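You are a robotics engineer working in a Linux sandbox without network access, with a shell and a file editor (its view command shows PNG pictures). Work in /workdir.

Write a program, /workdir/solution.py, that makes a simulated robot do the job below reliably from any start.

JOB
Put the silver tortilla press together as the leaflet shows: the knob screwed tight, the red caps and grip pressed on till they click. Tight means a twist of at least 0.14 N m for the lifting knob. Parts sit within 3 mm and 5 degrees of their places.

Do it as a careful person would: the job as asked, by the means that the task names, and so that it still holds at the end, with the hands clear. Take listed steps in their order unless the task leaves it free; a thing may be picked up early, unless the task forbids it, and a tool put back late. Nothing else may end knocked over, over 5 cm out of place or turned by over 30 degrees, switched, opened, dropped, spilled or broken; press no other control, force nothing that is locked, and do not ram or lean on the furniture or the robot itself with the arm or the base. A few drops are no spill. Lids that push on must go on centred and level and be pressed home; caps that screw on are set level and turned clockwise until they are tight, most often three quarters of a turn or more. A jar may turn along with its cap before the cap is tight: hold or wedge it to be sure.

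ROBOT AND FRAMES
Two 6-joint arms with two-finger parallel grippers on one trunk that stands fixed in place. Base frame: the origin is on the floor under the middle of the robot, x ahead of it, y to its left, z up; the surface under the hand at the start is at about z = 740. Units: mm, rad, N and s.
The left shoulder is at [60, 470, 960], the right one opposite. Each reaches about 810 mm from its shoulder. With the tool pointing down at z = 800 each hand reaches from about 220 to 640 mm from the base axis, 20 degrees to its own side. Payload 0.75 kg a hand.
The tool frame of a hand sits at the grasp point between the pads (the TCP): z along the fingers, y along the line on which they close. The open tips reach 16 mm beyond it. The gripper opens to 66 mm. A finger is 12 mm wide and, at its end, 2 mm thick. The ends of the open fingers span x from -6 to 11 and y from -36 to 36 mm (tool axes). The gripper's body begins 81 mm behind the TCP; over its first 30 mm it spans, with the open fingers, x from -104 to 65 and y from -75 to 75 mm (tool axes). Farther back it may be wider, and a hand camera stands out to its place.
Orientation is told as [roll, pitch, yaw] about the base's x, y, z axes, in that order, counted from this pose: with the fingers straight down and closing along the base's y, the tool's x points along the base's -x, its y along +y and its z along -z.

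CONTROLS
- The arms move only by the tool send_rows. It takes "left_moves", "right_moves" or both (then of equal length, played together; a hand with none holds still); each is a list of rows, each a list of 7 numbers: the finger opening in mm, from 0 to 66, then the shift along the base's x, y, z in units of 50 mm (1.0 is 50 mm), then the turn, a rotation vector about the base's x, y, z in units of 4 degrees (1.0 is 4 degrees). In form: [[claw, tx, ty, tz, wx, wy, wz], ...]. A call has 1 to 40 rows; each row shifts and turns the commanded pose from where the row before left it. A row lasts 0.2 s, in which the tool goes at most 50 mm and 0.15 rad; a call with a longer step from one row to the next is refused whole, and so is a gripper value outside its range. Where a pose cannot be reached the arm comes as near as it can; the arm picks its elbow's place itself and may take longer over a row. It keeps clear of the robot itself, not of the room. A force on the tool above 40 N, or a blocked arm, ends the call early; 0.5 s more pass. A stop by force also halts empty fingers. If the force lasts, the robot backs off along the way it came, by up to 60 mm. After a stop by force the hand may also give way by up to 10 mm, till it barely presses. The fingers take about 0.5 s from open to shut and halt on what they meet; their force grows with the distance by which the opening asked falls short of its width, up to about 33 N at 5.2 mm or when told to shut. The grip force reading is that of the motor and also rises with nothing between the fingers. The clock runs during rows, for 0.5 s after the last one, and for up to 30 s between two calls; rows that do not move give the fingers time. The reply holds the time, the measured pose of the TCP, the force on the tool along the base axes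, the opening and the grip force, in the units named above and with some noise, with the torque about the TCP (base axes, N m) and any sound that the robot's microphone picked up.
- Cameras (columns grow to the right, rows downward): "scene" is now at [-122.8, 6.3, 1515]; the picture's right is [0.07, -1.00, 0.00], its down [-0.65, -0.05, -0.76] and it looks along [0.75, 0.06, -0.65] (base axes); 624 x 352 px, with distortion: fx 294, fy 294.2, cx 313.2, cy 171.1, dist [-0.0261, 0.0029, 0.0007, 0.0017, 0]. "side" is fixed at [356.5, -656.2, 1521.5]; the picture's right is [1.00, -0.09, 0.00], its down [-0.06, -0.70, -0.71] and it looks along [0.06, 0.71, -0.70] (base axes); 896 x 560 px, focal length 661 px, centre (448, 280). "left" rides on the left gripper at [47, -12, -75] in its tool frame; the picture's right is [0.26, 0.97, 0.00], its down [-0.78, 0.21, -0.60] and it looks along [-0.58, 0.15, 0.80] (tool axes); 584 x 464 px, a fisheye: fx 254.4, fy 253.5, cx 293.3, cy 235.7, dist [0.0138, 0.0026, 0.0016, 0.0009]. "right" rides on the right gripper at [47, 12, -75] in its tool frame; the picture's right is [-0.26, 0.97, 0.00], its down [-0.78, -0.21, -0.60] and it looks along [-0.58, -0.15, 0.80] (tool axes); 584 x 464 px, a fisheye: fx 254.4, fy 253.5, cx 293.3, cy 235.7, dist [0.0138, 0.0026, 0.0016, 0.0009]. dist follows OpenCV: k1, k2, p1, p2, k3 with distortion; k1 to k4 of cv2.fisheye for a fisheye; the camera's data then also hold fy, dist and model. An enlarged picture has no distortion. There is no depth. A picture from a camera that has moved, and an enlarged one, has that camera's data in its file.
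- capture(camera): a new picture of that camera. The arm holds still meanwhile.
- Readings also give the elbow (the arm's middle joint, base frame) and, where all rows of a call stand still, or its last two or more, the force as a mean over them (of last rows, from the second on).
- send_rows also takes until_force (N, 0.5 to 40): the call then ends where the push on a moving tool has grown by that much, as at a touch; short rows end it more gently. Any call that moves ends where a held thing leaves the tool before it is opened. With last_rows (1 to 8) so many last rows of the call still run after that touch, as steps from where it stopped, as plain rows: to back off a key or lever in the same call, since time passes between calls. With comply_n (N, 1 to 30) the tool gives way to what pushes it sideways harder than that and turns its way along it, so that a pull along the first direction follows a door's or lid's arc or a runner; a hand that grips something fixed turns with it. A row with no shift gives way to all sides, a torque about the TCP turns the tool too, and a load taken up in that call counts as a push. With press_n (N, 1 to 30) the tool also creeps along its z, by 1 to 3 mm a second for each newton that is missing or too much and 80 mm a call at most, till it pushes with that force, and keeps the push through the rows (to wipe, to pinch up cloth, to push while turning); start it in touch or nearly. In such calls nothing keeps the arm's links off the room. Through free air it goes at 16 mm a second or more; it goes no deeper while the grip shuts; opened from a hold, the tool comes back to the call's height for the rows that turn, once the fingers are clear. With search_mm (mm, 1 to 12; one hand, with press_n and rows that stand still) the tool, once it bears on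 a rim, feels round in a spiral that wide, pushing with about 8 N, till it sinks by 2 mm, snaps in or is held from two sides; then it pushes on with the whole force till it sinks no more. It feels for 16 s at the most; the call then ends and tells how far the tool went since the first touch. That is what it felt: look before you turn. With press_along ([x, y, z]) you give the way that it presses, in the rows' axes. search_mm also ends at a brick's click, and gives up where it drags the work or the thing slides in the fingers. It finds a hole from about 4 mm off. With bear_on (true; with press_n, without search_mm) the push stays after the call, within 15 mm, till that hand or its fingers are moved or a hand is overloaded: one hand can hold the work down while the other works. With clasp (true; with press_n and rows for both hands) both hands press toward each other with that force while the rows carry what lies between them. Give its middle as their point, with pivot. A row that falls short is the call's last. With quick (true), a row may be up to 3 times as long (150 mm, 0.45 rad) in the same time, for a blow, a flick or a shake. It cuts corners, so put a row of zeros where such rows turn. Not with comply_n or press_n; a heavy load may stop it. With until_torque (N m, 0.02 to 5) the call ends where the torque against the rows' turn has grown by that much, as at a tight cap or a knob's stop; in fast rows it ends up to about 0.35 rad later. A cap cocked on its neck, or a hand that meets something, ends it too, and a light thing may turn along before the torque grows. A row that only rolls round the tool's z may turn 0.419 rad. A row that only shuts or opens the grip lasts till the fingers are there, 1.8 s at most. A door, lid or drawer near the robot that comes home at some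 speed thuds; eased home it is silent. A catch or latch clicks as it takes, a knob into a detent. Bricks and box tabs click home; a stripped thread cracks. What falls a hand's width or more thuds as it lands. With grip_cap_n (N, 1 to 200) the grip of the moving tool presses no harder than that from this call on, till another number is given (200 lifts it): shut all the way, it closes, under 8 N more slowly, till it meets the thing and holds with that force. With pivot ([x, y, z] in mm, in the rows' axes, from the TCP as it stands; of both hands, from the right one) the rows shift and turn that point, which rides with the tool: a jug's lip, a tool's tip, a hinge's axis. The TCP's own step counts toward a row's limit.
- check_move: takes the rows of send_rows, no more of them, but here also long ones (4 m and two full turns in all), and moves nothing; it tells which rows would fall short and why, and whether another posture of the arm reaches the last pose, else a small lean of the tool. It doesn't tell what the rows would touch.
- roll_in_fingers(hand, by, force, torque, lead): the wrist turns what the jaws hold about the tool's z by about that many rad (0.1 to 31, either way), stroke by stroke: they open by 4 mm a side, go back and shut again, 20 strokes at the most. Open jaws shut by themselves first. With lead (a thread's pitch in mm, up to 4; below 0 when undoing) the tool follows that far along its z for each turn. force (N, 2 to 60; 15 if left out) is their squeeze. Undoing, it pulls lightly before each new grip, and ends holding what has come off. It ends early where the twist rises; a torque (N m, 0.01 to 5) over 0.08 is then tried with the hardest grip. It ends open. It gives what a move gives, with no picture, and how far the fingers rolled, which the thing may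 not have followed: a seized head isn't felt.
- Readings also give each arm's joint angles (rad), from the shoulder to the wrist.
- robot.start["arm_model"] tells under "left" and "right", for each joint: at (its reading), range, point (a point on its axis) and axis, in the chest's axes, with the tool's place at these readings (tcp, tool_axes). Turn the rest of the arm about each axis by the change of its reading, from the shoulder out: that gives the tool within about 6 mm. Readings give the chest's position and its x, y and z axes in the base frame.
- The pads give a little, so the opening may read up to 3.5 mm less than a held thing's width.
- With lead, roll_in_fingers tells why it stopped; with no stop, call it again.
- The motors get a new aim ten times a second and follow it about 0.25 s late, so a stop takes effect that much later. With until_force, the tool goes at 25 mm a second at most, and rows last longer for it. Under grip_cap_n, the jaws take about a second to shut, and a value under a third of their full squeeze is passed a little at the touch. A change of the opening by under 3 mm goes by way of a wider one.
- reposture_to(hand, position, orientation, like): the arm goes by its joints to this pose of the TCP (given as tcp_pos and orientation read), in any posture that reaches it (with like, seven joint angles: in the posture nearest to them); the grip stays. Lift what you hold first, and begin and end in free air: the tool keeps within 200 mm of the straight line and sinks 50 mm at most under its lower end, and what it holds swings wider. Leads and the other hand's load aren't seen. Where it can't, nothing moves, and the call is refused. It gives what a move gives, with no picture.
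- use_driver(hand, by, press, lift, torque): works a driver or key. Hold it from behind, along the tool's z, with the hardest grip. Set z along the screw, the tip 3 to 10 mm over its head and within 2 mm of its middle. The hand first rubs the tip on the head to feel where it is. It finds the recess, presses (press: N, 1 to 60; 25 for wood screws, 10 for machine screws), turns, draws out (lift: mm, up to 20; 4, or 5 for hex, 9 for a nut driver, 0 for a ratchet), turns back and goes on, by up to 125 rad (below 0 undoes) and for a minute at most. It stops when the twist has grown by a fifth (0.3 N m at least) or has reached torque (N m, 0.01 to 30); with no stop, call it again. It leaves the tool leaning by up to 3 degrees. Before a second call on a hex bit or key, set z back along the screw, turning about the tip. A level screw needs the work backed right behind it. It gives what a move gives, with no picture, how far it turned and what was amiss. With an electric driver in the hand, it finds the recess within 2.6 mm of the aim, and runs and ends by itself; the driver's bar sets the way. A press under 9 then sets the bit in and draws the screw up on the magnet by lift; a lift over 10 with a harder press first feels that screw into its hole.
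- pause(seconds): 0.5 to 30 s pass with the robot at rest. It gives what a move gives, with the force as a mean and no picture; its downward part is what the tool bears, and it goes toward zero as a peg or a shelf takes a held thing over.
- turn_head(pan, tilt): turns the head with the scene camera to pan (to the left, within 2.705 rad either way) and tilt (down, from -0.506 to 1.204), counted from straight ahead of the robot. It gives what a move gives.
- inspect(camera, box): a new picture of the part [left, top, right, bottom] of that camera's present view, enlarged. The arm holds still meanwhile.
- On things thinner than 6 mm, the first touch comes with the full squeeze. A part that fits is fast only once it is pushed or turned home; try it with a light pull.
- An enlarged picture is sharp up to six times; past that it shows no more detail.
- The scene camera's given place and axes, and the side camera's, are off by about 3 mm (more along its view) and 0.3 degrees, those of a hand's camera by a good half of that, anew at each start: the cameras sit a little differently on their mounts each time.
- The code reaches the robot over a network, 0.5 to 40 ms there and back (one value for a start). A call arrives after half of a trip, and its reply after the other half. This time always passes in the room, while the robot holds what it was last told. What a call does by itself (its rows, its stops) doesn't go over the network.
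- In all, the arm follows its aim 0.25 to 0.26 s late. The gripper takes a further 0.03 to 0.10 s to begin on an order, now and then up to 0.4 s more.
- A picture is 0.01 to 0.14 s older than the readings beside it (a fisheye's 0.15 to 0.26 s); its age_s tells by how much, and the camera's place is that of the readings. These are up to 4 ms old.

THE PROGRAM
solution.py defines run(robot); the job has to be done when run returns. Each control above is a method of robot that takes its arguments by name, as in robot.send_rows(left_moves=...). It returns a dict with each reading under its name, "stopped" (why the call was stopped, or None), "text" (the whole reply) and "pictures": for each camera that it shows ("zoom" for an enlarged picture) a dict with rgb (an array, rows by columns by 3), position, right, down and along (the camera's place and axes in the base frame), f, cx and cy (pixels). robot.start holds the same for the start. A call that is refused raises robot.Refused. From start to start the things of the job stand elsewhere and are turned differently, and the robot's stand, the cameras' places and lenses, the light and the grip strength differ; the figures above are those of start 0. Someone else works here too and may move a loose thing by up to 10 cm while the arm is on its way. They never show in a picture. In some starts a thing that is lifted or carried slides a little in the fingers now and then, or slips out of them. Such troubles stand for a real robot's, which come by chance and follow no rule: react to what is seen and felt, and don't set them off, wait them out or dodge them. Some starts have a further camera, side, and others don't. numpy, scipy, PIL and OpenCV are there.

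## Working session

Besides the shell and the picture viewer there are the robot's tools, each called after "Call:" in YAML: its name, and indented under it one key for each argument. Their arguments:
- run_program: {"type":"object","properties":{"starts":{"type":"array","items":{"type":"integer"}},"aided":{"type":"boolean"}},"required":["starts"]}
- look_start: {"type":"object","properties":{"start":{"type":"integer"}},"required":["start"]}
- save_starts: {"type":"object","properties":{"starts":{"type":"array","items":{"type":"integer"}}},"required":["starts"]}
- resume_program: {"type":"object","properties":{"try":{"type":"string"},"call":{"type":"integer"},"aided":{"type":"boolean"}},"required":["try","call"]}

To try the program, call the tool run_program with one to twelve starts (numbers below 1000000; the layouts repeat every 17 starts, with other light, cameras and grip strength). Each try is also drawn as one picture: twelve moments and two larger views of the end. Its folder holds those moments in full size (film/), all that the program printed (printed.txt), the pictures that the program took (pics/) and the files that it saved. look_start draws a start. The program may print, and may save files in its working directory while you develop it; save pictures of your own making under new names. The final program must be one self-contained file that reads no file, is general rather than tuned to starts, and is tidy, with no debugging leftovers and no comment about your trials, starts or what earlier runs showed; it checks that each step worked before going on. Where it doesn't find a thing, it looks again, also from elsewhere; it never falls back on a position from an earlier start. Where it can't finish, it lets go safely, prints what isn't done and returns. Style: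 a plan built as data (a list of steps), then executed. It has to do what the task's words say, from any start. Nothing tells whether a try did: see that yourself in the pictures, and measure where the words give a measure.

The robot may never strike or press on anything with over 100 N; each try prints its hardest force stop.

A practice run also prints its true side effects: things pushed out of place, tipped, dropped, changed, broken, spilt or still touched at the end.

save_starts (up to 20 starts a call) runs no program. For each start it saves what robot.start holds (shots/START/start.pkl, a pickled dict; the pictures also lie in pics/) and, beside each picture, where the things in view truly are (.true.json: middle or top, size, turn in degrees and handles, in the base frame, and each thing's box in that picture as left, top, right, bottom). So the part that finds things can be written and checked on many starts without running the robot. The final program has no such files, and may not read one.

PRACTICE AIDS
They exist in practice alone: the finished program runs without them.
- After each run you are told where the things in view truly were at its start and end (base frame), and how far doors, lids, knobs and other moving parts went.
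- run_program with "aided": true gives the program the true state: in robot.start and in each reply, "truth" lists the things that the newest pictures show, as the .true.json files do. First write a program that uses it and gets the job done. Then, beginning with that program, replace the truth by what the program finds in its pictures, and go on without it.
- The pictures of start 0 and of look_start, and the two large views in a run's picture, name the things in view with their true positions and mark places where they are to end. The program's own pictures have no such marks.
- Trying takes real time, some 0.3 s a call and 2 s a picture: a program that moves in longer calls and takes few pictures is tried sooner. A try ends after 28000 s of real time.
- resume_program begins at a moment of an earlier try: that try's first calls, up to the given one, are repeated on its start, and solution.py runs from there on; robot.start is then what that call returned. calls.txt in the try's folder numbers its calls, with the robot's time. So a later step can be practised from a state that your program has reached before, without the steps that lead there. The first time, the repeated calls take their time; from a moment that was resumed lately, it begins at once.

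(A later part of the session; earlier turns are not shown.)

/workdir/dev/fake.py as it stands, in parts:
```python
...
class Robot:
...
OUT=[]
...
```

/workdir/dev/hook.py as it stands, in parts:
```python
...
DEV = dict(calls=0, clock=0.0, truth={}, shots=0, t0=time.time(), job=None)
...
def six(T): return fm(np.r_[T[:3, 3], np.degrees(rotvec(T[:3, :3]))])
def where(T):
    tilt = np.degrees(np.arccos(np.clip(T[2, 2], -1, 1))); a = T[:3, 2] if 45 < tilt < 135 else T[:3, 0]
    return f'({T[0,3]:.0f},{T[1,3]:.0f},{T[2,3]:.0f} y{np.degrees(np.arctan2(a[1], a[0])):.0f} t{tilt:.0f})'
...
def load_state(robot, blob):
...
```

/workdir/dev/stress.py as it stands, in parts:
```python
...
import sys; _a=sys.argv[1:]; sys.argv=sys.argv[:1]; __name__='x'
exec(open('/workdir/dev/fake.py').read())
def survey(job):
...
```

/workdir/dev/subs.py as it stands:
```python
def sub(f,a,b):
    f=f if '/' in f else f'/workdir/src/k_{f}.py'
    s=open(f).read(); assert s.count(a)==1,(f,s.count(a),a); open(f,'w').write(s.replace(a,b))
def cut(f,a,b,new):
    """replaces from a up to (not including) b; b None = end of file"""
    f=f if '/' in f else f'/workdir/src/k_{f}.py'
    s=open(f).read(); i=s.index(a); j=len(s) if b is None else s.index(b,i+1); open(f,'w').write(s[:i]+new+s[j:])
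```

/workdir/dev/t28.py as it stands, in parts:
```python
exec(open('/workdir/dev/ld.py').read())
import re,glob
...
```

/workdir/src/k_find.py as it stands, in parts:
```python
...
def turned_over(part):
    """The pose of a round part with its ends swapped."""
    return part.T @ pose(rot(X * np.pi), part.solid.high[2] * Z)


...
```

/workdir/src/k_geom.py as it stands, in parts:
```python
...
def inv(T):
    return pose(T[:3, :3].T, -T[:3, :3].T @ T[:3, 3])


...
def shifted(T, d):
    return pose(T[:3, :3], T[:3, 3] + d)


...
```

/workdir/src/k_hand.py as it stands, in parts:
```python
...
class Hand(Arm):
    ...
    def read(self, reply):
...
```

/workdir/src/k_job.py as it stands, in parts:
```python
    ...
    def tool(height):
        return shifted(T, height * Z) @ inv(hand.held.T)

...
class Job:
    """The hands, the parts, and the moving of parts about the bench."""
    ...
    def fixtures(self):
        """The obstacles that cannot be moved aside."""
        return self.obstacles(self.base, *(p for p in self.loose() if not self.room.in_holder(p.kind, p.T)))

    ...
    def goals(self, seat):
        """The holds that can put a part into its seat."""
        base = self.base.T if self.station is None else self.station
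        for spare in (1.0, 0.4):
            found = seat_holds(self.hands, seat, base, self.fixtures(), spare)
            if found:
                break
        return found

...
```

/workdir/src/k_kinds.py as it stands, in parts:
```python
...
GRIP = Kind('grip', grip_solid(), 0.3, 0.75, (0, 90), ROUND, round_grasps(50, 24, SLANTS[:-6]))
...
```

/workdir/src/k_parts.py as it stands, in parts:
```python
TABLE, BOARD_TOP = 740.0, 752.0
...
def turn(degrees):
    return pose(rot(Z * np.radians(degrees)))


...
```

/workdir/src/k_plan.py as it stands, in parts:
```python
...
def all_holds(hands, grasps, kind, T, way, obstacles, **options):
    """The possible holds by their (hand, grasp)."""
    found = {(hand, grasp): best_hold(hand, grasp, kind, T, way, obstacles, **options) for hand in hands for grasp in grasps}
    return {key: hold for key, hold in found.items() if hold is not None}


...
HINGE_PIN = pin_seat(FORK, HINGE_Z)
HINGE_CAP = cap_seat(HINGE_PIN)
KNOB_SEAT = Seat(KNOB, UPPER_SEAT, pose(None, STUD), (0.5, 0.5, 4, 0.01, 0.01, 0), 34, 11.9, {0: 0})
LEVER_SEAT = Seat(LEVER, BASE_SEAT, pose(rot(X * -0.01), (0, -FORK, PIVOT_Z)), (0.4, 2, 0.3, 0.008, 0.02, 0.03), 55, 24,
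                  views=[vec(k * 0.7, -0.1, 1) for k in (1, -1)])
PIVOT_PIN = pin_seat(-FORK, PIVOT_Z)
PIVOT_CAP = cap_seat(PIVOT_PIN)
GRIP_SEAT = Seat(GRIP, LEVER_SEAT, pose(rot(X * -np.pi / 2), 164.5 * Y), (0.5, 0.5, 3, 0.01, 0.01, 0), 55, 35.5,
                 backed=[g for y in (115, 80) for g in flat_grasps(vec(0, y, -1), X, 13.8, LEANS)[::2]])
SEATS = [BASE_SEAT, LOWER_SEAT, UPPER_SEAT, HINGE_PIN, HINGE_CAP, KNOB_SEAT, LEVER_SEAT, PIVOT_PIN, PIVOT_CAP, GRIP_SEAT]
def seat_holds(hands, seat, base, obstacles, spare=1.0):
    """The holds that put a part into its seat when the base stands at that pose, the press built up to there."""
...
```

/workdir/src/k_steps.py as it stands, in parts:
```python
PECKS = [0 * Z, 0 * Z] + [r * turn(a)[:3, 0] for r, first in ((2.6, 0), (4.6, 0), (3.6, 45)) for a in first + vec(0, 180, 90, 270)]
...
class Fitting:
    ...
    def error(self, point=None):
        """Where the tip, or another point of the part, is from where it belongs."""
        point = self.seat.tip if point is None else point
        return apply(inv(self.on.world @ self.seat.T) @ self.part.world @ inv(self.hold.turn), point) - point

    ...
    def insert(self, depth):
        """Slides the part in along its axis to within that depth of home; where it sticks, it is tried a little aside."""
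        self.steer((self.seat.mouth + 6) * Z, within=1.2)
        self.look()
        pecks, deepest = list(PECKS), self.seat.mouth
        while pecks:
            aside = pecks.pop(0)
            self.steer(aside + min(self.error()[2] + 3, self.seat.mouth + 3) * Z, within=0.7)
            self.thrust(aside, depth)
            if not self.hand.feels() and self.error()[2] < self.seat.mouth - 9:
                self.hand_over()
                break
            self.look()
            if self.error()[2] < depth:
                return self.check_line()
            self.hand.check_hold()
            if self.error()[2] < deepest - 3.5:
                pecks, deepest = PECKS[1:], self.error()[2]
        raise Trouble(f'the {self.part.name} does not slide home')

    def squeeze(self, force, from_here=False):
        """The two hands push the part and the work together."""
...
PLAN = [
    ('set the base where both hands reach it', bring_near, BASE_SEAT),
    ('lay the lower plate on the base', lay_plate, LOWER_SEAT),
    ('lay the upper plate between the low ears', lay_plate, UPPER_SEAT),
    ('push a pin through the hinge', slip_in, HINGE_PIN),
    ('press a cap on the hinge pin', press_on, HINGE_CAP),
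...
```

```bash
cd /workdir; cat > /tmp/e3.py <<'E'
exec(open('/workdir/dev/subs.py').read())
sub('steps','''        """Slides the part in along its axis to within that depth of home; where it sticks, it is tried a little aside."""
''','''        """Slides the part in along its axis to within that depth of home; where it sticks, it is tried a little aside.

        The two ends of the grip look much alike: if one does not go on at all, the other is the open one."""
''')
sub('steps',"pecks, deepest = list(PECKS), self.seat.mouth","pecks, deepest = PECKS[:6 if self.part.kind is GRIP else None], self.seat.mouth")
sub('steps','''                pecks, deepest = PECKS[1:], self.error()[2]
        raise''','''                pecks, deepest = PECKS[1:], self.error()[2]
        if self.part.kind is GRIP and self.hand.held is not None and deepest == self.seat.mouth:
            self.part.T = turned_over(self.part)
        raise''')
E
python /tmp/e3.py; awk '/STEP 11/{f=1} f' runs/046_start71/log.txt | head -20 | cut -c1-200;  grep -E "hauled|STEP|survey" runs/046_start71/log.txt | cut -c1-120; grep -B6 -A6 'no hand can put' runs/046_start67/log.txt | cut -c1-200; grep -E "hauled|STEP|survey" runs/046_start67/log.txt | cut -c1-120;  cat src/k_haul.py
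```

```text
[959 1368/2273] STEP 11 press the grip on the lever
[959 1368/2274] TROUBLE no hand can put the grip in its place @ press_on bring fetch
[965 1381/2287]  survey base(378,-41,740 y84 t0) grip(432,274,740 y6 t0) drift (-1.7 0.8 0.0)
[965 1381/2288] TROUBLE no hand can put the grip in its place @ press_on bring fetch
[969 1385/2294]  survey base(378,-41,740 y84 t0) grip(432,274,740 y2 t0) drift (-1.7 0.8 0.0)
[969 1385/2295]  take left grip (432,274,740 y2 t0) s75 c2.4
[973 1394/2303]    look l 32 ok grip:0.82/106 (-2.6 -10.8 -2.0) tool (2.8 3.6 0.3 -1.0 -0.2 0.2) 
[977 1398/2308]    look l 3 ok grip:0.77/105 (0.6 0.8 -1.3) tool (2.5 3.4 0.7 -1.0 -0.1 0.2) 
[980 1402/2311]   pinched w22.9 off (0.1 0.6 0.2 0.3 -0.3 0.2)
[983 1405/2315]    look l 3 ok grip:0.79/89 (-0.3 -0.5 0.1) tool (2.5 3.4 0.7 -1.0 -0.1 0.2)  slip(0.2 -0.7 -0.3 -0.3 -2.0 1.0)
[984 1412/2323]  straighten right lever s0 c0.4
[989 1419/2333]    look r 32 ok base:0.57/216 upper:0.60/164 lower:0.59/18 lever:0.62/117 pin:0.64/26 pin:0.36/2 knob:0.54/62 cap:0.00/0 cap:0.23/1 (-4.4 -6.8 4.1) tool (0.7 1.2 -3.4 -2.1 1.4 0.6) 
[995 1426/2342]    look r 3 ok base:0.65/135 upper:0.61/116 lower:0.61/17 lever:0.56/112 pin:0.70/31 pin:0.00/0 knob:0.50/52 cap:0.00/0 cap:0.00/0 (0.4 0.2 -2.0) tool (0.3 0.7 -2.1 -2.4 1.8 0.7) 
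[1002 1431/2355]    look lr 32 ok base:0.56/231 upper:0.60/213 lower:0.70/63 lever:0.63/80 pin:0.59/9 pin:0.90/39 grip:0.78/88 knob:0.54/44 cap:0.84/58 cap:0.00/0 (-0.3 -0.2 -0.2) (-8.6 10.5 0.2) tool
[1002 1431/2355]     error (8.8 1.5 49.6) mid (8.4 1.5 49.6) base (377,-45,740 y84 t1)
[1004 1436/2365]   steer (0.0 0.0 41.5) -> (1.1 -0.1 41.5)
[1007 1437/2372]    look lr 3 ok base:0.56/205 upper:0.61/208 lower:0.71/57 lever:0.64/76 pin:0.58/9 pin:0.82/27 grip:0.76/86 knob:0.53/44 cap:0.85/58 cap:0.00/0 (-0.5 -0.0 -0.5) (-0.5 0.4 -0.1) tool 
[1007 1437/2372]     error (1.7 -1.6 42.0) mid (1.6 -1.6 42.0) base (377,-45,740 y84 t1)
[1012 1442/2384]   steer (0.0 0.0 38.5) -> (0.1 -0.6 38.9)
[1013 1444/2387]   push (-0.1 0.4 29.9) -> (-0.5 -1.2 30.0)
[4 2/4] STEP 0 set the base where both hands reach it
[31 8/431]  survey base(614,100,752 y91 t0) upper(628,-142,752 y-89 t0) lower(686,339,752 y91 t0) lever(550,432,769 y-18
[136 247/717]   hauled (378,-62,740 y90 t0)
[149 252/742]  survey base(384,-55,740 y92 t0) upper(349,-343,740 y-152 t0) lower(689,336,752 y91 t0) lever(553,429,769 
[149 252/743] STEP 1 lay the lower plate on the base
[210 318/832] STEP 2 lay the upper plate between the low ears
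[254 376/917] STEP 3 push a pin through the hinge
[270 398/953]  survey base(381,-56,740 y91 t0) lever(550,429,769 y-180 t1) pin(572,-281,752 y-7 t0) pin(512,-282,752 y17
[409 589/1211]  survey base(379,-42,740 y84 t0) lever(549,432,769 y-180 t1) pin(571,-278,752 y-10 t0) pin(277,-234,743 y
[506 722/1367] STEP 4 press a cap on the hinge pin
[572 806/1488] STEP 5 set the knob on its stud
[608 849/1547] STEP 6 screw the knob tight
[707 1043/1755] STEP 7 centre the upper plate
[715 1057/1770] STEP 8 lay the lever between the tall ears
[777 1130/1876] STEP 9 push a pin through the lever
[836 1206/1991] STEP 10 press a cap on the lever pin
[959 1368/2273] STEP 11 press the grip on the lever
[965 1381/2287]  survey base(378,-41,740 y84 t0) grip(432,274,740 y6 t0) drift (-1.7 0.8 0.0)
[969 1385/2294]  survey base(378,-41,740 y84 t0) grip(432,274,740 y2 t0) drift (-1.7 0.8 0.0)
[1035 1462/2435] STEP 12 look the press over
[851 1227/2051]   push (-0.0 -0.0 -3.0) -> (-0.4 1.2 -0.1)
[855 1230/2057]     lever slid (0.0 5.0 0.0 0.0 0.0 0.0)
[855 1230/2057]    look l 3 ok base:0.49/222 upper:0.65/114 lower:0.49/57 lever:0.64/126 pin:0.76/46 knob:0.00/0 cap:0.37/5 (-2.2 -0.0 0.1) (0.3 0.4 -0.2) tool (6.7 3.0 1.4 1.8 -0.2 -1.6) 
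[867 1242/2075]     lever slid (0.0 -0.5 0.0 0.0 0.0 0.0)
[867 1242/2075]    look l 3 ok base:0.57/238 upper:0.68/110 lower:0.54/52 lever:0.58/110 pin:0.77/45 knob:0.00/0 cap:0.44/6 (3.9 -0.6 -0.6) (0.2 0.0 -0.4) tool (6.6 3.0 1.8 1.8 -0.2 -1.6) 
[870 1246/2079] STEP 9 push a pin through the lever
[870 1246/2079] TROUBLE no hand can put the pin in its place @ slip_in bring fetch
[878 1256/2098]  survey base(328,-35,739 y-87 t1) pin(432,221,744 y-117 t84) grip(363,243,753 y-119 t91) cap(519,-240,740 y-3 t0) drift (9.9 0.6 0.0)
[881 1264/2106]    look r 32 ok base:0.57/272 upper:0.61/127 lower:0.80/58 lever:0.58/133 pin:0.56/13 knob:0.51/4 cap:0.70/40 (-5.1 1.0 -7.7) tool (0.1 0.6 3.6 -0.6 2.4 4.7) 
[885 1269/2112]    look r 3 ok base:0.53/266 upper:0.64/126 lower:0.60/59 lever:0.54/130 pin:0.36/8 knob:0.00/0 cap:0.60/39 (1.4 3.7 -0.8) tool (-1.0 -0.5 3.5 -0.5 3.5 5.0) 
[890 1273/2119]     lever slid (0.0 -1.0 -0.0 -0.0 0.0 -0.9)
[890 1273/2119]    look r 3 ok base:0.61/213 upper:0.63/102 lower:0.44/45 lever:0.60/128 pin:0.52/11 knob:0.00/0 cap:0.56/39 (-1.3 0.5 0.4) (0.7 0.7 0.2) tool (-1.5 -0.8 2.9 -0.6 3.9 5.0) 
[894 1280/2127]  take left pin (433,222,744 y-117 t84) s-75 c0.4
[4 2/5] STEP 0 set the base where both hands reach it
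[34 8/436]  survey base(610,162,750 y-90 t1) upper(603,-50,752 y-90 t1) lower(704,507,751 y67 t1) lever(536,518,768 y179
[80 150/629]  survey base(626,161,749 y-90 t1) upper(619,-51,751 y-90 t1) lower(719,506,751 y67 t1) lever(552,518,768 y1
[279 421/978]  survey base(629,166,749 y-90 t1) upper(303,-269,735 y146 t1) lower(722,510,751 y67 t1) lever(555,522,768 
[307 460/1041]  survey base(628,165,749 y-90 t1) upper(303,-269,734 y146 t1) lower(721,510,751 y67 t1) lever(554,522,768
[379 566/1149]   hauled (330,-41,740 y-90 t0)
[392 571/1176]  survey base(337,-33,738 y-87 t1) upper(348,-313,740 y-156 t2) lower(722,510,751 y67 t1) lever(555,521,76
[392 571/1177] STEP 1 lay the lower plate on the base
[430 621/1232] STEP 2 lay the upper plate between the low ears
[477 674/1303] STEP 3 push a pin through the hinge
[526 735/1381]  survey base(332,-32,740 y-87 t1) lever(550,522,768 y179 t2) pin(422,253,744 y114 t84) pin(436,224,744 y-
[578 804/1463] STEP 4 press a cap on the hinge pin
[634 869/1564] STEP 5 set the knob on its stud
[667 908/1614] STEP 6 screw the knob tight
[766 1101/1846] STEP 7 centre the upper plate
[811 1171/1967] STEP 8 lay the lever between the tall ears
[870 1246/2079] STEP 9 push a pin through the lever
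[878 1256/2098]  survey base(328,-35,739 y-87 t1) pin(432,221,744 y-117 t84) grip(363,243,753 y-119 t91) cap(519,-240,74
[944 1339/2228] STEP 10 press a cap on the lever pin
[1024 1440/2395] STEP 11 press the grip on the lever
[1089 1512/2536] STEP 12 look the press over
CORNERS = np.array([(x, y, 0.0) for x in (-24, 24) for y in (-123, 123)])
WORKSPACE = np.array([(x, y, 0.0) for x in (-150, 150) for y in (-135, 150)])
MOST_WRING = 760.0


def station_cost(hands, T, obstacles, lifters, spare=1.0):
    """How awkward it is to build the press with the base at T. lifters: the hands that can fetch the upper plate."""
    cost = 0.0
    for seat in (HINGE_PIN, PIVOT_PIN, KNOB_SEAT, UPPER_SEAT, HINGE_CAP, PIVOT_CAP, GRIP_SEAT, LOWER_SEAT, LEVER_SEAT):
        holds = seat_holds(lifters if seat is UPPER_SEAT else hands, seat, T, obstacles, spare)
        if not holds:
            return np.inf
        cost += cheapest(holds.values()).cost
    return cost


def stations(hands, base, obstacles, beside, lifters, count=6):
    """Some good poses for the base at the front of the bench, each with its cost; beside: what stays till it is there."""
    room, options, found = hands[0].room, [], []
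    for yaw in (90, -90):
        for x in range(335, 460, 15):
            for y in range(-75, 116, 19):
                T = room.standing(shifted(turn(yaw), (x, y, 0)))
                if np.abs(room.inward(apply(T, FEET)) + 8).min() > 13 \
                        and gap_to(as_spheres(base.points(T) + 16 * Z, 14), obstacles + beside, 1.0) > 0:
                    burden = min(h.chain.leverage(T @ UPPER_SEAT.T @ g.T) for h in lifters for g in UPPER.grasps[:14])
                    effort = 60 * norm(rotvec(T[:3, :3] @ base.T[:3, :3].T)) + abs(y - base.T[1, 3]) / 5
                    options.append((effort + max(burden, 490) + abs(y) / 3 + x / 4, T))
    for _, T in sorted(options, key=lambda option: option[0]):
        cost = station_cost(hands, T, obstacles, lifters)
        if cost < np.inf:
            found.append((cost, T))
        if len(found) == count:
            break
    return sorted(found, key=lambda option: option[0])


def plan_view(T):
    """A pose as seen from above: its place and its x axis, as complex numbers."""
    return T[0, 3] + 1j * T[1, 3], np.exp(1j * np.arctan2(T[1, 0], T[0, 0]))


class Hauls:
    """Ways to draw the base between poses by one of its forks, which goes straight, flat or with that end raised."""

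    def __init__(self, hands, a, b, end, raised):
        self.end, self.raised, self.room = end, raised, hands[0].room
        share, fork = np.linspace(0, 1, 17)[:, None], 1j * end * FORK
        swing, move = np.angle(b[1] / a[1]), b[0] - a[0] + fork * (b[1] - a[1])
        self.axis = a[1] * np.exp(1j * share * swing)
        hitch = a[0] + fork * a[1] + share * move
        self.middle = hitch - fork * self.axis
        pole, spread, friction = (166, 56, 6.0) if raised else (110, 79, 9.0)
        slip = move / (1j * end * self.axis) - 1j * pole * swing
        share = friction / (np.hypot(np.abs(slip), spread * swing) + 1e-6)
        self.force, self.wring = share * slip * 1j * end * self.axis, share * (spread ** 2 * swing - pole * slip.imag)
        wring = np.abs(self.wring).max(0)
        out = np.min([np.abs(hitch - complex(*h.chain.shoulder[:2])).max(0) for h in hands], 0)
        self.cost = 2 + 3 * raised + (np.abs(move) + 60 * np.abs(swing)) / 150 + (wring / 500) ** 4 + np.maximum(out - 560, 0) / 30
        for part in [p for p in self.room.parts if p.kind is not BASE]:
            d = (complex(*part.middle[:2]) - self.middle) / self.axis
            in_the_way = np.hypot(d.real, np.maximum(np.abs(d.imag) - 40, 0)).min(0) < 100 + min(part.solid.radius, 80)
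            self.cost += in_the_way * (1.5 + max(0, part.middle[0] - 600) / 15)
        self.cost[(wring > MOST_WRING) | (hitch.real.min(0) < 215) | (out > (600 if raised else 700)) | self.catch()] = np.inf

    def inward(self, points):
        p = self.middle[..., None] + self.axis[..., None] * (points[:, 0] + 1j * points[:, 1])
        return self.room.inward(np.stack([p.real, p.imag, 0 * p.real], -1))

    def catch(self):
        """Whether a foot, or a fork whose feet are both off the board, would run against the board's edge."""
        feet = self.inward(FEET)
        low = np.tile(np.maximum(feet[..., :2], feet[..., 2:]) < 0, 2)
        down = (FEET[:, 1] * self.end < 0) | (not self.raised)

        def meets(inward, off):
            least = np.minimum.accumulate(inward)
            return (down & (least < off) & (inward - least > 6) & (inward > -10)).any((0, 2))

        return meets(feet + 9, 8) | meets(np.where(low, self.inward(CORNERS), 30), 0)


class Haul:
    """One of those ways, with the hold for it if there is one."""

    def __init__(self, hauls, i, hands, base, obstacles):
        self.room, self.end, self.raised, self.cost = hauls.room, hauls.end, hauls.raised, hauls.cost[i]
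        self.force, self.wring, self.hold = hauls.force[:, i], hauls.wring[:, i], None
        self.poses = [pose(rot(Z * np.angle(a)), (p.real, p.imag, 0)) for p, a in zip(hauls.middle[:, i], hauls.axis[:, i])]
        start, *poses = [self.room.standing(self.poses[0])] + [self.stance(T) for T in self.poses[2::2]]
        if any(gap_to(as_spheres(base.points(T) + 28 * Z, 10), obstacles, 1.0) < 0 for T in poses):
            return
        grasps = [g for g in BASE.hauls if g.T[1, 3] * self.end > 0]
        options = dict(roll=0.2, reach=LIFT_REACH + 20 if self.raised else np.inf)
        holds = all_holds(hands, grasps, BASE, poses[-1], 0 * Z, obstacles + [(inv(poses[-1]), base.solid)], **options)
        for hold in sorted(holds.values(), key=lambda h: h.cost - abs(h.grasp.slant) / 60):
            hand, first = hold.hand, best_hold(hold.hand, hold.grasp, BASE, start, 0 * Z, obstacles, **options)
            if first and hand.straight([T @ hold.T for T in poses], 40.0, hand.posture(start @ hold.T)) \
                    and all(best_hold(hand, hold.grasp, BASE, T, 0 * Z, obstacles, **options) for T in poses[1:-1:2]):
                self.hold, self.spheres = first, np.vstack([first.spheres, hold.spheres])
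                return

    def stance(self, T):
        """The base's pose on the way."""
        if not self.raised:
            return self.room.standing(T)
        heel = self.room.on_floor(apply(T, FEET[FEET[:, 1] * self.end < 0]), 7.0).mean(0)
        tilt = self.end * np.arcsin((BOARD_TOP + 5 - heel[2]) / 112)
        return pose(T[:3, :3] @ rot(X * tilt), heel) @ pose(None, 56 * self.end * Y)


def plan_hauls(hands, base, station, obstacles):
    """One haul that ends at the station, or two with a stop in between; none if no such way is found."""
    a, b = plan_view(base.T), plan_view(station)
    places = (a[0] + b[0]) / 2 + grid(X, Y, 200, 20.0)[:, :2] @ (1, 1j)
    turns = np.sqrt(a[1] / b[1]) * b[1] * np.exp(1j * np.radians(np.arange(-60, 61, 10)))
    stops = np.r_[b[0], np.repeat(places, len(turns))], np.r_[b[1], np.tile(turns, len(places))]
    modes = [(end, raised) for end in (1, -1) for raised in (False, True)]
    legs = [[Hauls(hands, *ends, *mode) for mode in modes] for ends in ((a, stops), (stops, b))]
    first, second = (np.array([hauls.cost for hauls in leg]) for leg in legs)
    second[:, 0] = 0
    second[:, np.abs(legs[0][0].inward(FEET)[-1] + 8).min(1) < 10] += 4
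    cost = first[:, None] + second
    for _ in range(60):
        j, k, i = np.unravel_index(cost.argmin(), cost.shape)
        if cost[j, k, i] == np.inf:
            break
        alike = (np.abs(stops[0] - stops[0][i]) < 35) & (np.abs(stops[1] - stops[1][i]) < 0.25)
        hauls = [Haul(legs[0][j], i, hands, base, obstacles)]
        if hauls[0].hold is None:
            cost[j, :, alike] = np.inf
            continue
        hauls += [Haul(legs[1][k], i, hands, base, obstacles)] if i else []
        if hauls[-1].hold is not None:
            return hauls
        cost[:, k, alike] = np.inf
    return []
```

```bash
cd /workdir; cat > dev/t32.py <<'E'
exec(open('/workdir/dev/ld.py').read())
for run,c,seat in (('046_start71',959,GRIP_SEAT),('046_start71',965,GRIP_SEAT),('046_start67',870,PIVOT_PIN)):
    job=load_state(None,open(f'/workdir/runs/{run}/tr_{c}.pk','rb').read()); DEV['job']=job
    print(run,c,where(job.base.T),[six(h.tool.T) for h in job.hands], 'board',where(job.room.board.T))
    for spare in (1,.4,0,-.3):
        f=seat_holds(job.hands,seat,job.base.T,job.fixtures(),spare); print(' ',spare,[(h.side,g.slant,round(v.cost,1)) for (h,g),v in f.items()][:6])
    obstacles = job.fixtures() + [(inv(job.base.T @ s.on_base), s.kind.solid) for s in SEATS[:SEATS.index(seat) + 1]]
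    T=job.base.T@seat.on_base
    f=all_holds(job.hands, seat.grasps, seat.kind, T, seat.hover * T[:3, 2], obstacles, play=15., roll=.9, reach=560, spare=.4); print('  own',[(h.side,g.slant,round(v.cost,1)) for (h,g),v in f.items()][:10])
    f=all_holds(job.hands, seat.grasps, seat.kind, T, seat.hover * T[:3, 2], [], play=15., roll=.9, reach=560, spare=.4); print('  bare',[(h.side,g.slant,round(v.cost,1)) for (h,g),v in f.items()][:10])
    for h in job.hands: h.tool.T=np.eye(4)
    f=seat_holds(job.hands,seat,job.base.T,job.fixtures(),.4); print('  tool=I',[(h.side,g.slant,round(v.cost,1)) for (h,g),v in f.items()][:6])
E
python dev/t32.py
```

```text
046_start71 959 (375,-44,740 y85 t0) ['(3.1 0.8 -8.0 0.3 0.8 -1.3)', '(0.1 -1.0 -4.4 -0.1 -1.7 0.9)'] board (628,73,-0 y1 t0)
  1 []
  0.4 []
  0 [('left', 90, np.float64(2.6))]
  -0.3 [('left', 90, np.float64(2.6))]
  own [('left', 90, np.float64(0.4)), ('left', -90, np.float64(0.3)), ('left', 115, np.float64(0.5)), ('left', -115, np.float64(0.4)), ('right', 90, np.float64(0.4)), ('right', -90, np.float64(0.4)), ('right', 115, np.float64(0.4)), ('right', -115, np.float64(0.4))]
  bare [('left', 20, np.float64(0.5)), ('left', -20, np.float64(1.7)), ('left', 40, np.float64(0.4)), ('left', -40, np.float64(1.0)), ('left', 48, np.float64(0.4)), ('left', -48, np.float64(0.7)), ('left', 60, np.float64(0.4)), ('left', -60, np.float64(0.4)), ('left', 75, np.float64(0.4)), ('left', -75, np.float64(0.3))]
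  tool=I [('left', 90, np.float64(2.6))]
046_start71 965 (378,-41,740 y84 t0) ['(0.9 0.2 -2.4 0.1 0.2 -1.2)', '(0.0 -0.3 -1.3 -0.0 -0.5 0.8)'] board (628,73,0 y1 t0)
  1 []
  0.4 []
  0 [('left', -75, np.float64(3.6)), ('left', 90, np.float64(2.9))]
  -0.3 [('left', -75, np.float64(3.6)), ('left', 90, np.float64(2.9))]
  own [('left', -75, np.float64(1.2)), ('left', 90, np.float64(0.4)), ('left', -90, np.float64(0.3)), ('left', 115, np.float64(0.5)), ('left', -115, np.float64(0.4)), ('right', -75, np.float64(1.2)), ('right', 90, np.float64(0.4)), ('right', -90, np.float64(0.3)), ('right', 115, np.float64(0.4)), ('right', -115, np.float64(0.4))]
  bare [('left', 20, np.float64(0.5)), ('left', -20, np.float64(1.7)), ('left', 40, np.float64(0.4)), ('left', -40, np.float64(1.0)), ('left', 48, np.float64(0.4)), ('left', -48, np.float64(0.7)), ('left', 60, np.float64(0.4)), ('left', -60, np.float64(0.4)), ('left', 75, np.float64(0.4)), ('left', -75, np.float64(0.3))]
  tool=I [('left', -75, np.float64(3.6)), ('left', 90, np.float64(2.9))]
046_start67 870 (324,-33,740 y-88 t0) ['(6.6 3.0 1.8 1.8 -0.2 -1.6)', '(-4.4 13.4 3.4 -3.9 -1.5 5.9)'] board (619,165,-0 y0 t0)
  1 []
  0.4 []
  0 []
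  -0.3 []
  own []
  bare [('left', -48, np.float64(0.6)), ('left', -60, np.float64(0.4)), ('left', -75, np.float64(0.3))]
  tool=I []
```

```bash
cd /workdir; cat > dev/t33.py <<'E'
exec(open('/workdir/dev/ld.py').read())
job=load_state(None,open(f'/workdir/runs/046_start71/tr_959.pk','rb').read()); DEV['job']=job
for h in job.hands: h.tool.T=np.eye(4)
obst=job.room.obstacles(*job.room.parts,job.room.sockets,*(h.tool for h in job.hands))
names={HINGE_PIN:'h',PIVOT_PIN:'p',HINGE_CAP:'c',PIVOT_CAP:'d',GRIP_SEAT:'g',KNOB_SEAT:'k',LEVER_SEAT:'l'}
for yaw in map(int,sys.argv[1:]):
    print('yaw',yaw)
    for x in (315,325,335,350,380,410,440):
        row=''
        for y in (-75,-40,0,40,80):
            T=shifted(turn(yaw),(x,y,TABLE)); o=''
            for seat,n in names.items():
                if not seat_holds(job.hands,seat,T,obst,.4): o+=n if seat_holds(job.hands,seat,T,obst,0.) else n.upper()
            row+=f'{o or ".":8s}'
        print(x,row,flush=True)
E
(python dev/t33.py 82 90 98 > /tmp/a1 &  python dev/t33.py -82 -90 -98 > /tmp/a2; wait); cat /tmp/a1 /tmp/a2; cat src/k_kin.py; grep -h "STEP 1 " -B1 runs/04[456]*/log.txt | grep survey | cut -c1-60
```

```text
yaw 82
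315 HCG     HCG     HCG     HCG     HCG     
325 HCG     HCG     HCG     HCG     HCG     
335 HG      HG      HG      HG      HG      
350 G       G       G       G       G       
380 .       .       G       G       .       
410 .       .       .       K       .       
440 .       .       .       K       K       
yaw 90
315 HCG     HCG     HCG     HCG     HCG     
325 CG      CG      CG      CG      CG      
335 CG      CG      CG      CG      CG      
350 G       G       G       G       G       
380 .       .       .       .       .       
410 .       .       .       K       .       
440 .       .       k       K       K       
yaw 98
315 HCG     HCG     HCG     HCG     HCG     
325 CG      CG      CG      CG      CG      
335 CG      CG      CG      CG      CG      
350 CG      CG      CG      CG      CG      
380 .       G       G       k       .       
410 .       .       .       K       .       
440 .       .       K       K       K       
yaw -82
315 PD      PD      PD      PD      PD      
325 PD      PD      PD      PD      PD      
335 P       P       P       P       P       
350 .       .       .       .       .       
380 .       .       .       .       .       
410 G       .       .       .       c       
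440 g       .       .       c       C       
yaw -90
315 PD      PD      PD      PD      PD      
325 .       .       .       .       .       
335 .       .       .       .       .       
350 .       .       .       .       .       
380 .       .       .       .       .       
410 .       .       .       .       .       
440 .       .       .       .       .       
yaw -98
315 PD      PD      PD      PD      PD      
325 D       D       D       D       D       
335 .       .       .       .       .       
350 .       .       .       .       .       
380 .       .       .       .       .       
410 .       .       .       .       G       
440 .       .       .       .       G       
UPPER_ARM, FOREARM, HAND, ELBOW_BEND = 305.94, 300.0, 199.7, 0.1974
LIMITS = np.array([[-3.05, 3.05], [-1.81, 1.22], [0.2, 3.10], [-3.05, 3.05], [-1.83, 2.19], [-3.05, 3.05]])


class Chain:
    """Kinematics of one arm; q holds waist, shoulder, elbow, forearm roll, wrist pitch and wrist roll."""

    def __init__(self, side):
        self.sign = 1 if side == 'right' else -1
        self.shoulder = vec(60, -470 * self.sign, 960)

    def links(self, q):
        """Elbow, wrist, forearm axes and tool pose."""
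        waist = rot(Z * self.sign * q[0])
        elbow = self.shoulder + waist @ rot(Y * (q[1] + ELBOW_BEND)) @ Z * UPPER_ARM
        fore = waist @ rot(Y * (q[1] + q[2]))
        wrist = elbow + fore[:, 2] * FOREARM
        R = fore @ rot(Z * self.sign * q[3]) @ rot(Y * q[4]) @ rot(Z * self.sign * q[5])
        return elbow, wrist, fore, pose(R, wrist + R[:, 2] * HAND)

    def forward(self, q):
        return self.links(q)[3]

    def jacobian(self, q):
        elbow, wrist, fore, T = self.links(q)
        bend = fore @ rot(Z * self.sign * q[3]) @ Y
        axes = np.array([Z * self.sign, fore[:, 1], fore[:, 1], fore[:, 2] * self.sign, bend, T[:3, 2] * self.sign])
        points = np.array([self.shoulder, self.shoulder, elbow, wrist, wrist, wrist])
        return np.vstack([np.cross(axes, T[:3, 3] - points).T, axes.T])

    def stretch(self, T):
        return norm(T[:3, 3] - HAND * T[:3, 2] - self.shoulder)

    def leverage(self, T):
        """How far out from the shoulder the hand and its load weigh."""
        out = (T[:3, 3] - self.shoulder)[:2]
        return 0.4 * norm(out) + 0.6 * norm(out - HAND * T[:2, 2])

    def solve(self, T, margin=0.0):
        """The postures that reach the pose, the joints that far within their limits."""
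        w = T[:3, 3] - HAND * T[:3, 2] - self.shoulder
        d = norm(w)
        if not 120 < d < UPPER_ARM + FOREARM - 0.5:
            return []
        heading = np.arctan2(w[1], w[0])
        upper = np.arccos(w[2] / d) - np.arccos((UPPER_ARM ** 2 + d * d - FOREARM ** 2) / (2 * UPPER_ARM * d))
        fore = upper + np.arccos((d * d - UPPER_ARM ** 2 - FOREARM ** 2) / (2 * UPPER_ARM * FOREARM))
        M = (rot(Z * heading) @ rot(Y * fore)).T @ T[:3, :3]
        found = []
        for s in (1, -1):
            q = vec(self.sign * heading, upper - ELBOW_BEND, fore - upper + ELBOW_BEND,
                    self.sign * np.arctan2(s * M[1, 2], s * M[0, 2]), s * np.arccos(np.clip(M[2, 2], -1, 1)),
                    self.sign * np.arctan2(s * M[2, 1], -s * M[2, 0]))
            if (q > LIMITS[:, 0] + margin).all() and (q < LIMITS[:, 1] - margin).all():
                found.append(q)
        return found

    def near(self, T, q, margin=0.0):
        """The posture for the pose that lies next to q, or None."""
        found = [p for p in self.solve(T, margin) if np.abs(p - q)[3:].max() < 1.5]
        return min(found, key=lambda p: norm(p - q)) if found else None
[249 354/1098]  survey base(370,-39,746 y-91 t6) upper(317,-
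[312 466/1214]  survey base(359,-61,745 y-90 t6) upper(306,-
[298 415/1121]  survey base(359,22,748 y-80 t7) upper(294,-2
[143 229/762]  survey base(378,-62,740 y89 t0) upper(320,-32
[172 262/824]  survey base(383,82,747 y-88 t7) upper(301,695
[414 578/1507]  survey base(362,8,747 y-92 t7) upper(310,-26
[159 241/780]  survey base(381,93,746 y89 t6) upper(303,405,
[249 363/1105]  survey base(382,79,746 y-90 t6) upper(305,53
[245 340/995]  survey base(367,-52,746 y-89 t6) upper(329,-3
[329 440/1131]  survey base(358,-59,746 y-89 t6) upper(283,-
[385 486/1291]  survey base(331,-36,740 y-92 t0) upper(332,-
[377 534/1347]  survey base(379,-40,745 y-90 t5) upper(306,-
[364 461/1136]  survey base(332,-41,740 y-91 t0) upper(324,-
[272 390/1050]  survey base(335,-40,740 y-91 t0) upper(335,-
[318 449/1344]  survey base(411,-54,746 y91 t6) upper(328,-3
[347 532/1533]  survey base(398,85,746 y93 t6) upper(291,713
[396 578/1587]  survey base(393,84,747 y90 t7) upper(300,406
[531 784/2102]  survey base(363,76,747 y-92 t7) upper(301,61
[340 496/1256]  survey base(346,-21,748 y-90 t7) upper(294,-
[491 662/1577]  survey base(386,-49,747 y-91 t7) upper(335,-
[392 571/1176]  survey base(337,-33,738 y-87 t1) upper(348,-
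[314 467/1023]  survey base(364,52,747 y-91 t7) upper(310,42
[263 404/928]  survey base(363,13,747 y-92 t7) upper(296,-30
[149 252/742]  survey base(384,-55,740 y92 t0) upper(349,-34
[212 362/941]  survey base(420,-57,746 y88 t6) upper(317,-35
[215 339/851]  survey base(352,-49,746 y-91 t6) upper(298,-3
[178 312/900]  survey base(392,73,746 y91 t6) upper(295,531,
[262 366/995]  survey base(408,77,746 y90 t6) upper(299,399,
[218 339/832]  survey base(366,63,746 y-91 t6) upper(295,453
[277 423/937]  survey base(378,-46,746 y-90 t6) upper(301,-3
```

```bash
cd /workdir; cat > /tmp/e4.py <<'E'
exec(open('/workdir/dev/subs.py').read())
sub('haul','''    for yaw in (90, -90):
        for x in range(335, 460, 15):''','''    for yaw, nearest in ((90, 388), (-90, 343)):
        for x in range(nearest, 460, 12):''')
sub('job','''        """The holds that can put a part into its seat."""
        base = self.base.T if self.station is None else self.station
        for spare in (1.0, 0.4):
            found = seat_holds(self.hands, seat, base, self.fixtures(), spare)
''','''        """The holds that can put a part into its seat; if need be, ones that pass closer to the trunk."""
        base = self.base.T if self.station is None else self.station
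        for spare, closer in ((1.0, 0), (0.4, 0), (0.4, 6), (0.1, 12)):
            found = seat_holds(self.hands, seat, shifted(base, closer * X), self.fixtures(), spare)
''')
E
python /tmp/e4.py; (python dev/fake.py 0 1 2 3 4 5 6 7 8 > /tmp/a1 2>&1 &  python dev/fake.py 9 10 11 12 13 14 15 16 > /tmp/a2 2>&1; wait); cat /tmp/a1 /tmp/a2 | grep -o -E "^== [0-9]+: cpu [0-9]+ sim [0-9]+ looks [0-9]+|base\([^|]*|upper[^|]*=>[^|]*|!!!.*|Could not.*" | tr '\n' ' ' | sed 's/== /\n== /g'
```

```text
== 0: cpu 48 sim 781 looks 170 base(560,135,-74) s-15 c1.3  upper(315,-353,180) s30 c0.9 =>c3.8 rho513 w  
== 1: cpu 44 sim 760 looks 165 base(564,161,-90) s-15 c0.4  upper(306,-299,180) s30 c1.0 =>c7.4 rho541 w  
== 2: cpu 59 sim 845 looks 183 base(575,163,-90) s-15 c0.7  upper(295,-296,180) s40 c2.4 =>c9.1 rho540 w  
== 3: cpu 32 sim 712 looks 150 base(620,96,91) s0 c1.9  upper(369,-316,-150) s-30 c0.4 =>c0.4 rho486 w  
== 4: cpu 56 sim 732 looks 154 base(364,202,160) s-40 c0.4  base(402,92,115) s-30 c0.4  base(407,-2,63) s30 c1.3  upper(324,-354,0) s-30 c0.3 =>c0.6 rho490 w  
== 5: cpu 30 sim 713 looks 155 base(602,158,-91) s0 c0.3  upper(301,-348,30) s30 c1.2 =>c1.8 rho496 w  
== 6: cpu 45 sim 713 looks 152 base(456,99,83) s-40 c2.6  base(548,71,87) s0 c0.3  upper(311,-352,180) s-30 c0.5 =>c1.8 rho500 w  
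== 7: cpu 58 sim 710 looks 147 base(491,270,-83) s-40 c0.3  base(539,253,-26) s30 c0.4  upper(295,563,0) s-15 c0.3 =>c0.4 rho474 w  
== 8: cpu 51 sim 736 looks 155 base(501,254,88) s30 c0.3  base(525,215,139) s-40 c0.4  upper(307,361,-30) s-15 c0.4 =>c0.4 rho458 w  
== 9: cpu 48 sim 773 looks 163 base(560,208,-90) s-30 c1.5  upper(289,390,30) s15 c0.3 =>c0.4 rho468 w  
== 10: cpu 42 sim 747 looks 161 base(565,157,-90) s-15 c0.5  upper(295,-322,30) s30 c1.1 =>c5.2 rho524 w  
== 11: cpu 53 sim 744 looks 158 base(619,197,89) s15 c1.7  upper(297,404,-30) s-15 c0.3 =>c0.4 rho458 w  
== 12: cpu 52 sim 781 looks 167 base(433,102,-104) s-40 c0.3  base(394,33,-57) s40 c1.3  upper(309,-350,180) s30 c0.9 =>c1.0 rho490 w  
== 13: cpu 46 sim 680 looks 142 base(572,271,-90) s58 c0.5  base(635,254,-90) s-15 c1.3  upper(299,651,30) s15 c0.4 =>c0.4 rho482 w  
== 14: cpu 34 sim 127 looks 35 !!! there is no place to set the upper plate aside @ bring_near:282 park:248 
== 15: cpu 46 sim 801 looks 175 base(567,155,-90) s-15 c0.6  upper(301,-325,30) s30 c1.1 =>c5.3 rho524 w  
== 16: cpu 43 sim 795 looks 173 base(623,170,-90) s0 c0.3  upper(316,-310,30) s30 c0.4 =>c3.2 rho509 w  
```

```bash
cd /workdir; grep "== 14" -A1 /tmp/a2 | cut -c1-900; grep "== [12]:" /tmp/a1 | cut -c1-1500; cat > dev/t34.py <<'E'
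import sys; a=sys.argv[1:]; sys.argv=sys.argv[:1]; __name__='x'
exec(open('/workdir/dev/fake.py').read())
_st=stations
def stations(*a,**k):
    f=_st(*a,**k); print('stations',[(round(float(c),1),where(T)) for c,T in f]); return f
_pk=Job.park
def pk(s,p,z,*a,**k):
    if p is s.upper: print('park',where(s.station) if s.station is not None else None, where(p.T), 'base',where(s.base.T),'board',where(s.room.board.T))
    _pk(s,p,z,*a,**k)
Job.park=pk
PLAN[:]=PLAN[:1]
for n in map(int,a):
    del OUT[:]
    try: run(Robot(n))
    except SystemExit: pass
    print(n,''.join(OUT).replace('\n   ',' | '))
E
python dev/t34.py 14 1 2
```

```text
== 14: cpu 34 sim 127 looks 35  | R cap(423,-49,11) s0 c0.3 ->(351,-299,15) | R cap(433,-99,-10) s-20 c0.4 ->(371,-359,90) | R upper(565,-134,-90) s30 c2.0 drag(479,-160,-90) ->(291,-99,180) | R upper(291,-99,180) s0 c0.3 ->(301,-101,150) | R upper(301,-101,150) s0 c0.3 ->(301,-101,150) | R upper(301,-101,150) s0 c0.3 ->(301,-101,150) | R upper(301,-101,150) s0 c0.3 ->(301,-101,150)
 !!! there is no place to set the upper plate aside @ bring_near:282 park:248
== 1: cpu 44 sim 760 looks 165  | L grip(363,168,3) s48 c0.9 ->(344,319,-90 t90) | L knob(378,43,3) s0 c0.4 ->(284,220,-30) | R cap(379,-119,-5) s0 c0.3 ->(345,-180,45) | R upper(560,-53,-90) s40 c2.6 drag(430,-64,-65) ->(306,-299,180) | R pin(501,-189,7) s75 c3.3 ->(305,-100,90 t83) | L pin(305,-100,90 t83) s-75 c0.3 ->(429,241,30 t83) | R pin(441,-189,9) s75 c1.9 ->(305,-100,90 t83) | L pin(305,-100,90 t83) s-75 c0.3 ->(229,260,30 t83) | L base(564,161,-90) s-15 c0.4 | L lower(632,358,-175) s0 c0.5 =>c0.4 w | R upper(306,-299,180) s30 c1.0 =>c7.4 rho541 w | L pin(229,260,30 t83) s-75 c0.4 =>c0.3 w | R cap(345,-180,45) s-40 c0.8 =>c1.2 w | L knob(284,220,-30) s0 c0.3 =>c0.3 | L lever(489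,520,179) s0 c0.3 | L pin(429,241,30 t83) s-75 c0.4 =>c0.3 w | R cap(535,-269,10) s-20 c0.4 =>c2.8 w | L grip(344,319,-90 t90) s90 c0.3 [r lever y79 s0 c0.4] =>c0.7 w [l grip y0 s115 c0.4]
== 2: cpu 59 sim 845 looks 183  | L grip(629,300,-15) s-20 c0.4 ->(355,303,-30) | L knob(349,118,-0) s0 c0.3 ->(355,223,-45) | R cap(485,-22,-17) s20 c0.3 ->(355,-177,-75) | R upper(623,-41,-94) s40 c1.9 drag(483,-93,-94) | R upper(483,-93,-94) s40 c2.2 drag(453,-87,-69) ->(295,-296,180) | R pin(512,-190,10) s-60 c0.4 ->(261,23,-30 t83) | L pin(261,23,-30 t83) s90 c0.3 ->(435,363,90 t83) | R pin(451,-191,12) s75 c1.9 ->(295,-97,90 t83) | L pin(295,-97,90 t83) s-75 c0.3 ->(441,243,30 t83) | L base(575,163,-90) s-15 c0.7 | L lower(631,468,100) s0 c0.5 =>c0.4 w | R upper(295,-296,180) s40 c2.4 =>c9.1 rho540 w | L pin(435,363,90 t83) s-75 c0.4 =>c0.3 w | R cap(355,-177,-75) s-40 c0.8 =>c1.2 w | L knob(355,223,-45) s0 c0.3 =>c0.3 | L lever(500,526,180) s0 c0.3 | L pin(441,243,30 t83) s-75 c0.4 =>c0.3 w | R cap(452,-267,-10 t180) s150 c0.5 ->(315,-137,105 t180) | R cap(315,-137,105 t180) s-135 c1.1 ->(315,-146,90 t90) | R cap(315,-146,90 t90) s90 c0.4 ->(315,-148,-90 t90) | R cap(315,-148,-90 t90) s48 c1.0 =>c1.8 w | L grip(355,303,-30) s75 c3.1 [r lever y76 s15 c0.4] =>c2.1 w [l grip y0 s115 c0.4]
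stations [(5.1, '(355,-56,-90)'), (5.8, '(355,-37,-90)'), (6.6, '(367,-37,-90)'), (7.7, '(355,-18,-90)'), (8.4, '(367,-18,-90)'), (10.0, '(355,1,-90)')]
park (355,-56,-90) (565,-134,-90) base (571,80,-90) board (571,81,0)
14  | R cap(423,-49,11) s0 c0.3 ->(351,-299,15) | R cap(433,-99,-10) s-20 c0.4 ->(371,-359,90) | R upper(565,-134,-90) s30 c2.0 drag(479,-160,-90) ->(291,-99,180) | R upper(291,-99,180) s0 c0.3 ->(301,-101,150) | R upper(301,-101,150) s0 c0.3 ->(301,-101,150) | R upper(301,-101,150) s0 c0.3 ->(301,-101,150) | R upper(301,-101,150) s0 c0.3 ->(301,-101,150)
 !!! there is no place to set the upper plate aside @ bring_near:282 pk:9 park:248
stations [(9.8, '(379,-37,-90)'), (11.9, '(355,1,-90)'), (12.1, '(355,20,-90)'), (12.5, '(367,1,-90)'), (12.6, '(379,-18,-90)'), (13.0, '(379,1,-90)')]
park (355,20,-90) (560,-53,-90) base (564,161,-90) board (564,161,0)
park (355,20,-90) (306,-299,180) base (355,20,-90) board (564,161,0)
park (355,20,-90) (306,-299,180) base (355,20,-90) board (564,161,0)
The tortilla press is put together.
1  | L grip(363,168,3) s48 c0.9 ->(344,319,-90 t90) | L knob(378,43,3) s0 c0.4 ->(284,220,-30) | R cap(379,-119,-5) s0 c0.3 ->(345,-180,45) | R upper(560,-53,-90) s40 c2.6 drag(430,-64,-65) ->(306,-299,180) | R pin(501,-189,7) s75 c3.3 ->(305,-100,90 t83) | L pin(305,-100,90 t83) s-75 c0.3 ->(429,241,30 t83) | R pin(441,-189,9) s75 c1.9 ->(305,-100,90 t83) | L pin(305,-100,90 t83) s-75 c0.3 ->(229,260,30 t83) | L base(564,161,-90) s-15 c0.4
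stations [(11.3, '(391,-37,-90)'), (12.6, '(367,1,-90)'), (12.7, '(391,-18,-90)'), (13.2, '(379,1,-90)'), (13.8, '(367,20,-90)'), (13.9, '(391,1,-90)')]
park (367,20,-90) (623,-41,-94) base (575,163,-90) board (575,163,0)
park (367,20,-90) (295,-296,180) base (367,20,-90) board (575,163,0)
park (367,20,-90) (295,-296,180) base (367,20,-90) board (575,163,0)
The tortilla press is put together.
2  | L grip(629,300,-15) s-20 c0.4 ->(355,303,-30) | L knob(349,118,-0) s0 c0.3 ->(355,223,-45) | R cap(485,-22,-17) s20 c0.3 ->(355,-177,-75) | R upper(623,-41,-94) s40 c1.9 drag(483,-93,-94) | R upper(483,-93,-94) s40 c2.2 drag(453,-87,-69) ->(295,-296,180) | R pin(512,-190,10) s-60 c0.4 ->(261,23,-30 t83) | L pin(261,23,-30 t83) s90 c0.3 ->(435,363,90 t83) | R pin(451,-191,12) s75 c1.9 ->(295,-97,90 t83) | L pin(295,-97,90 t83) s-75 c0.3 ->(441,243,30 t83) | L base(575,163,-90) s-15 c0.7
```

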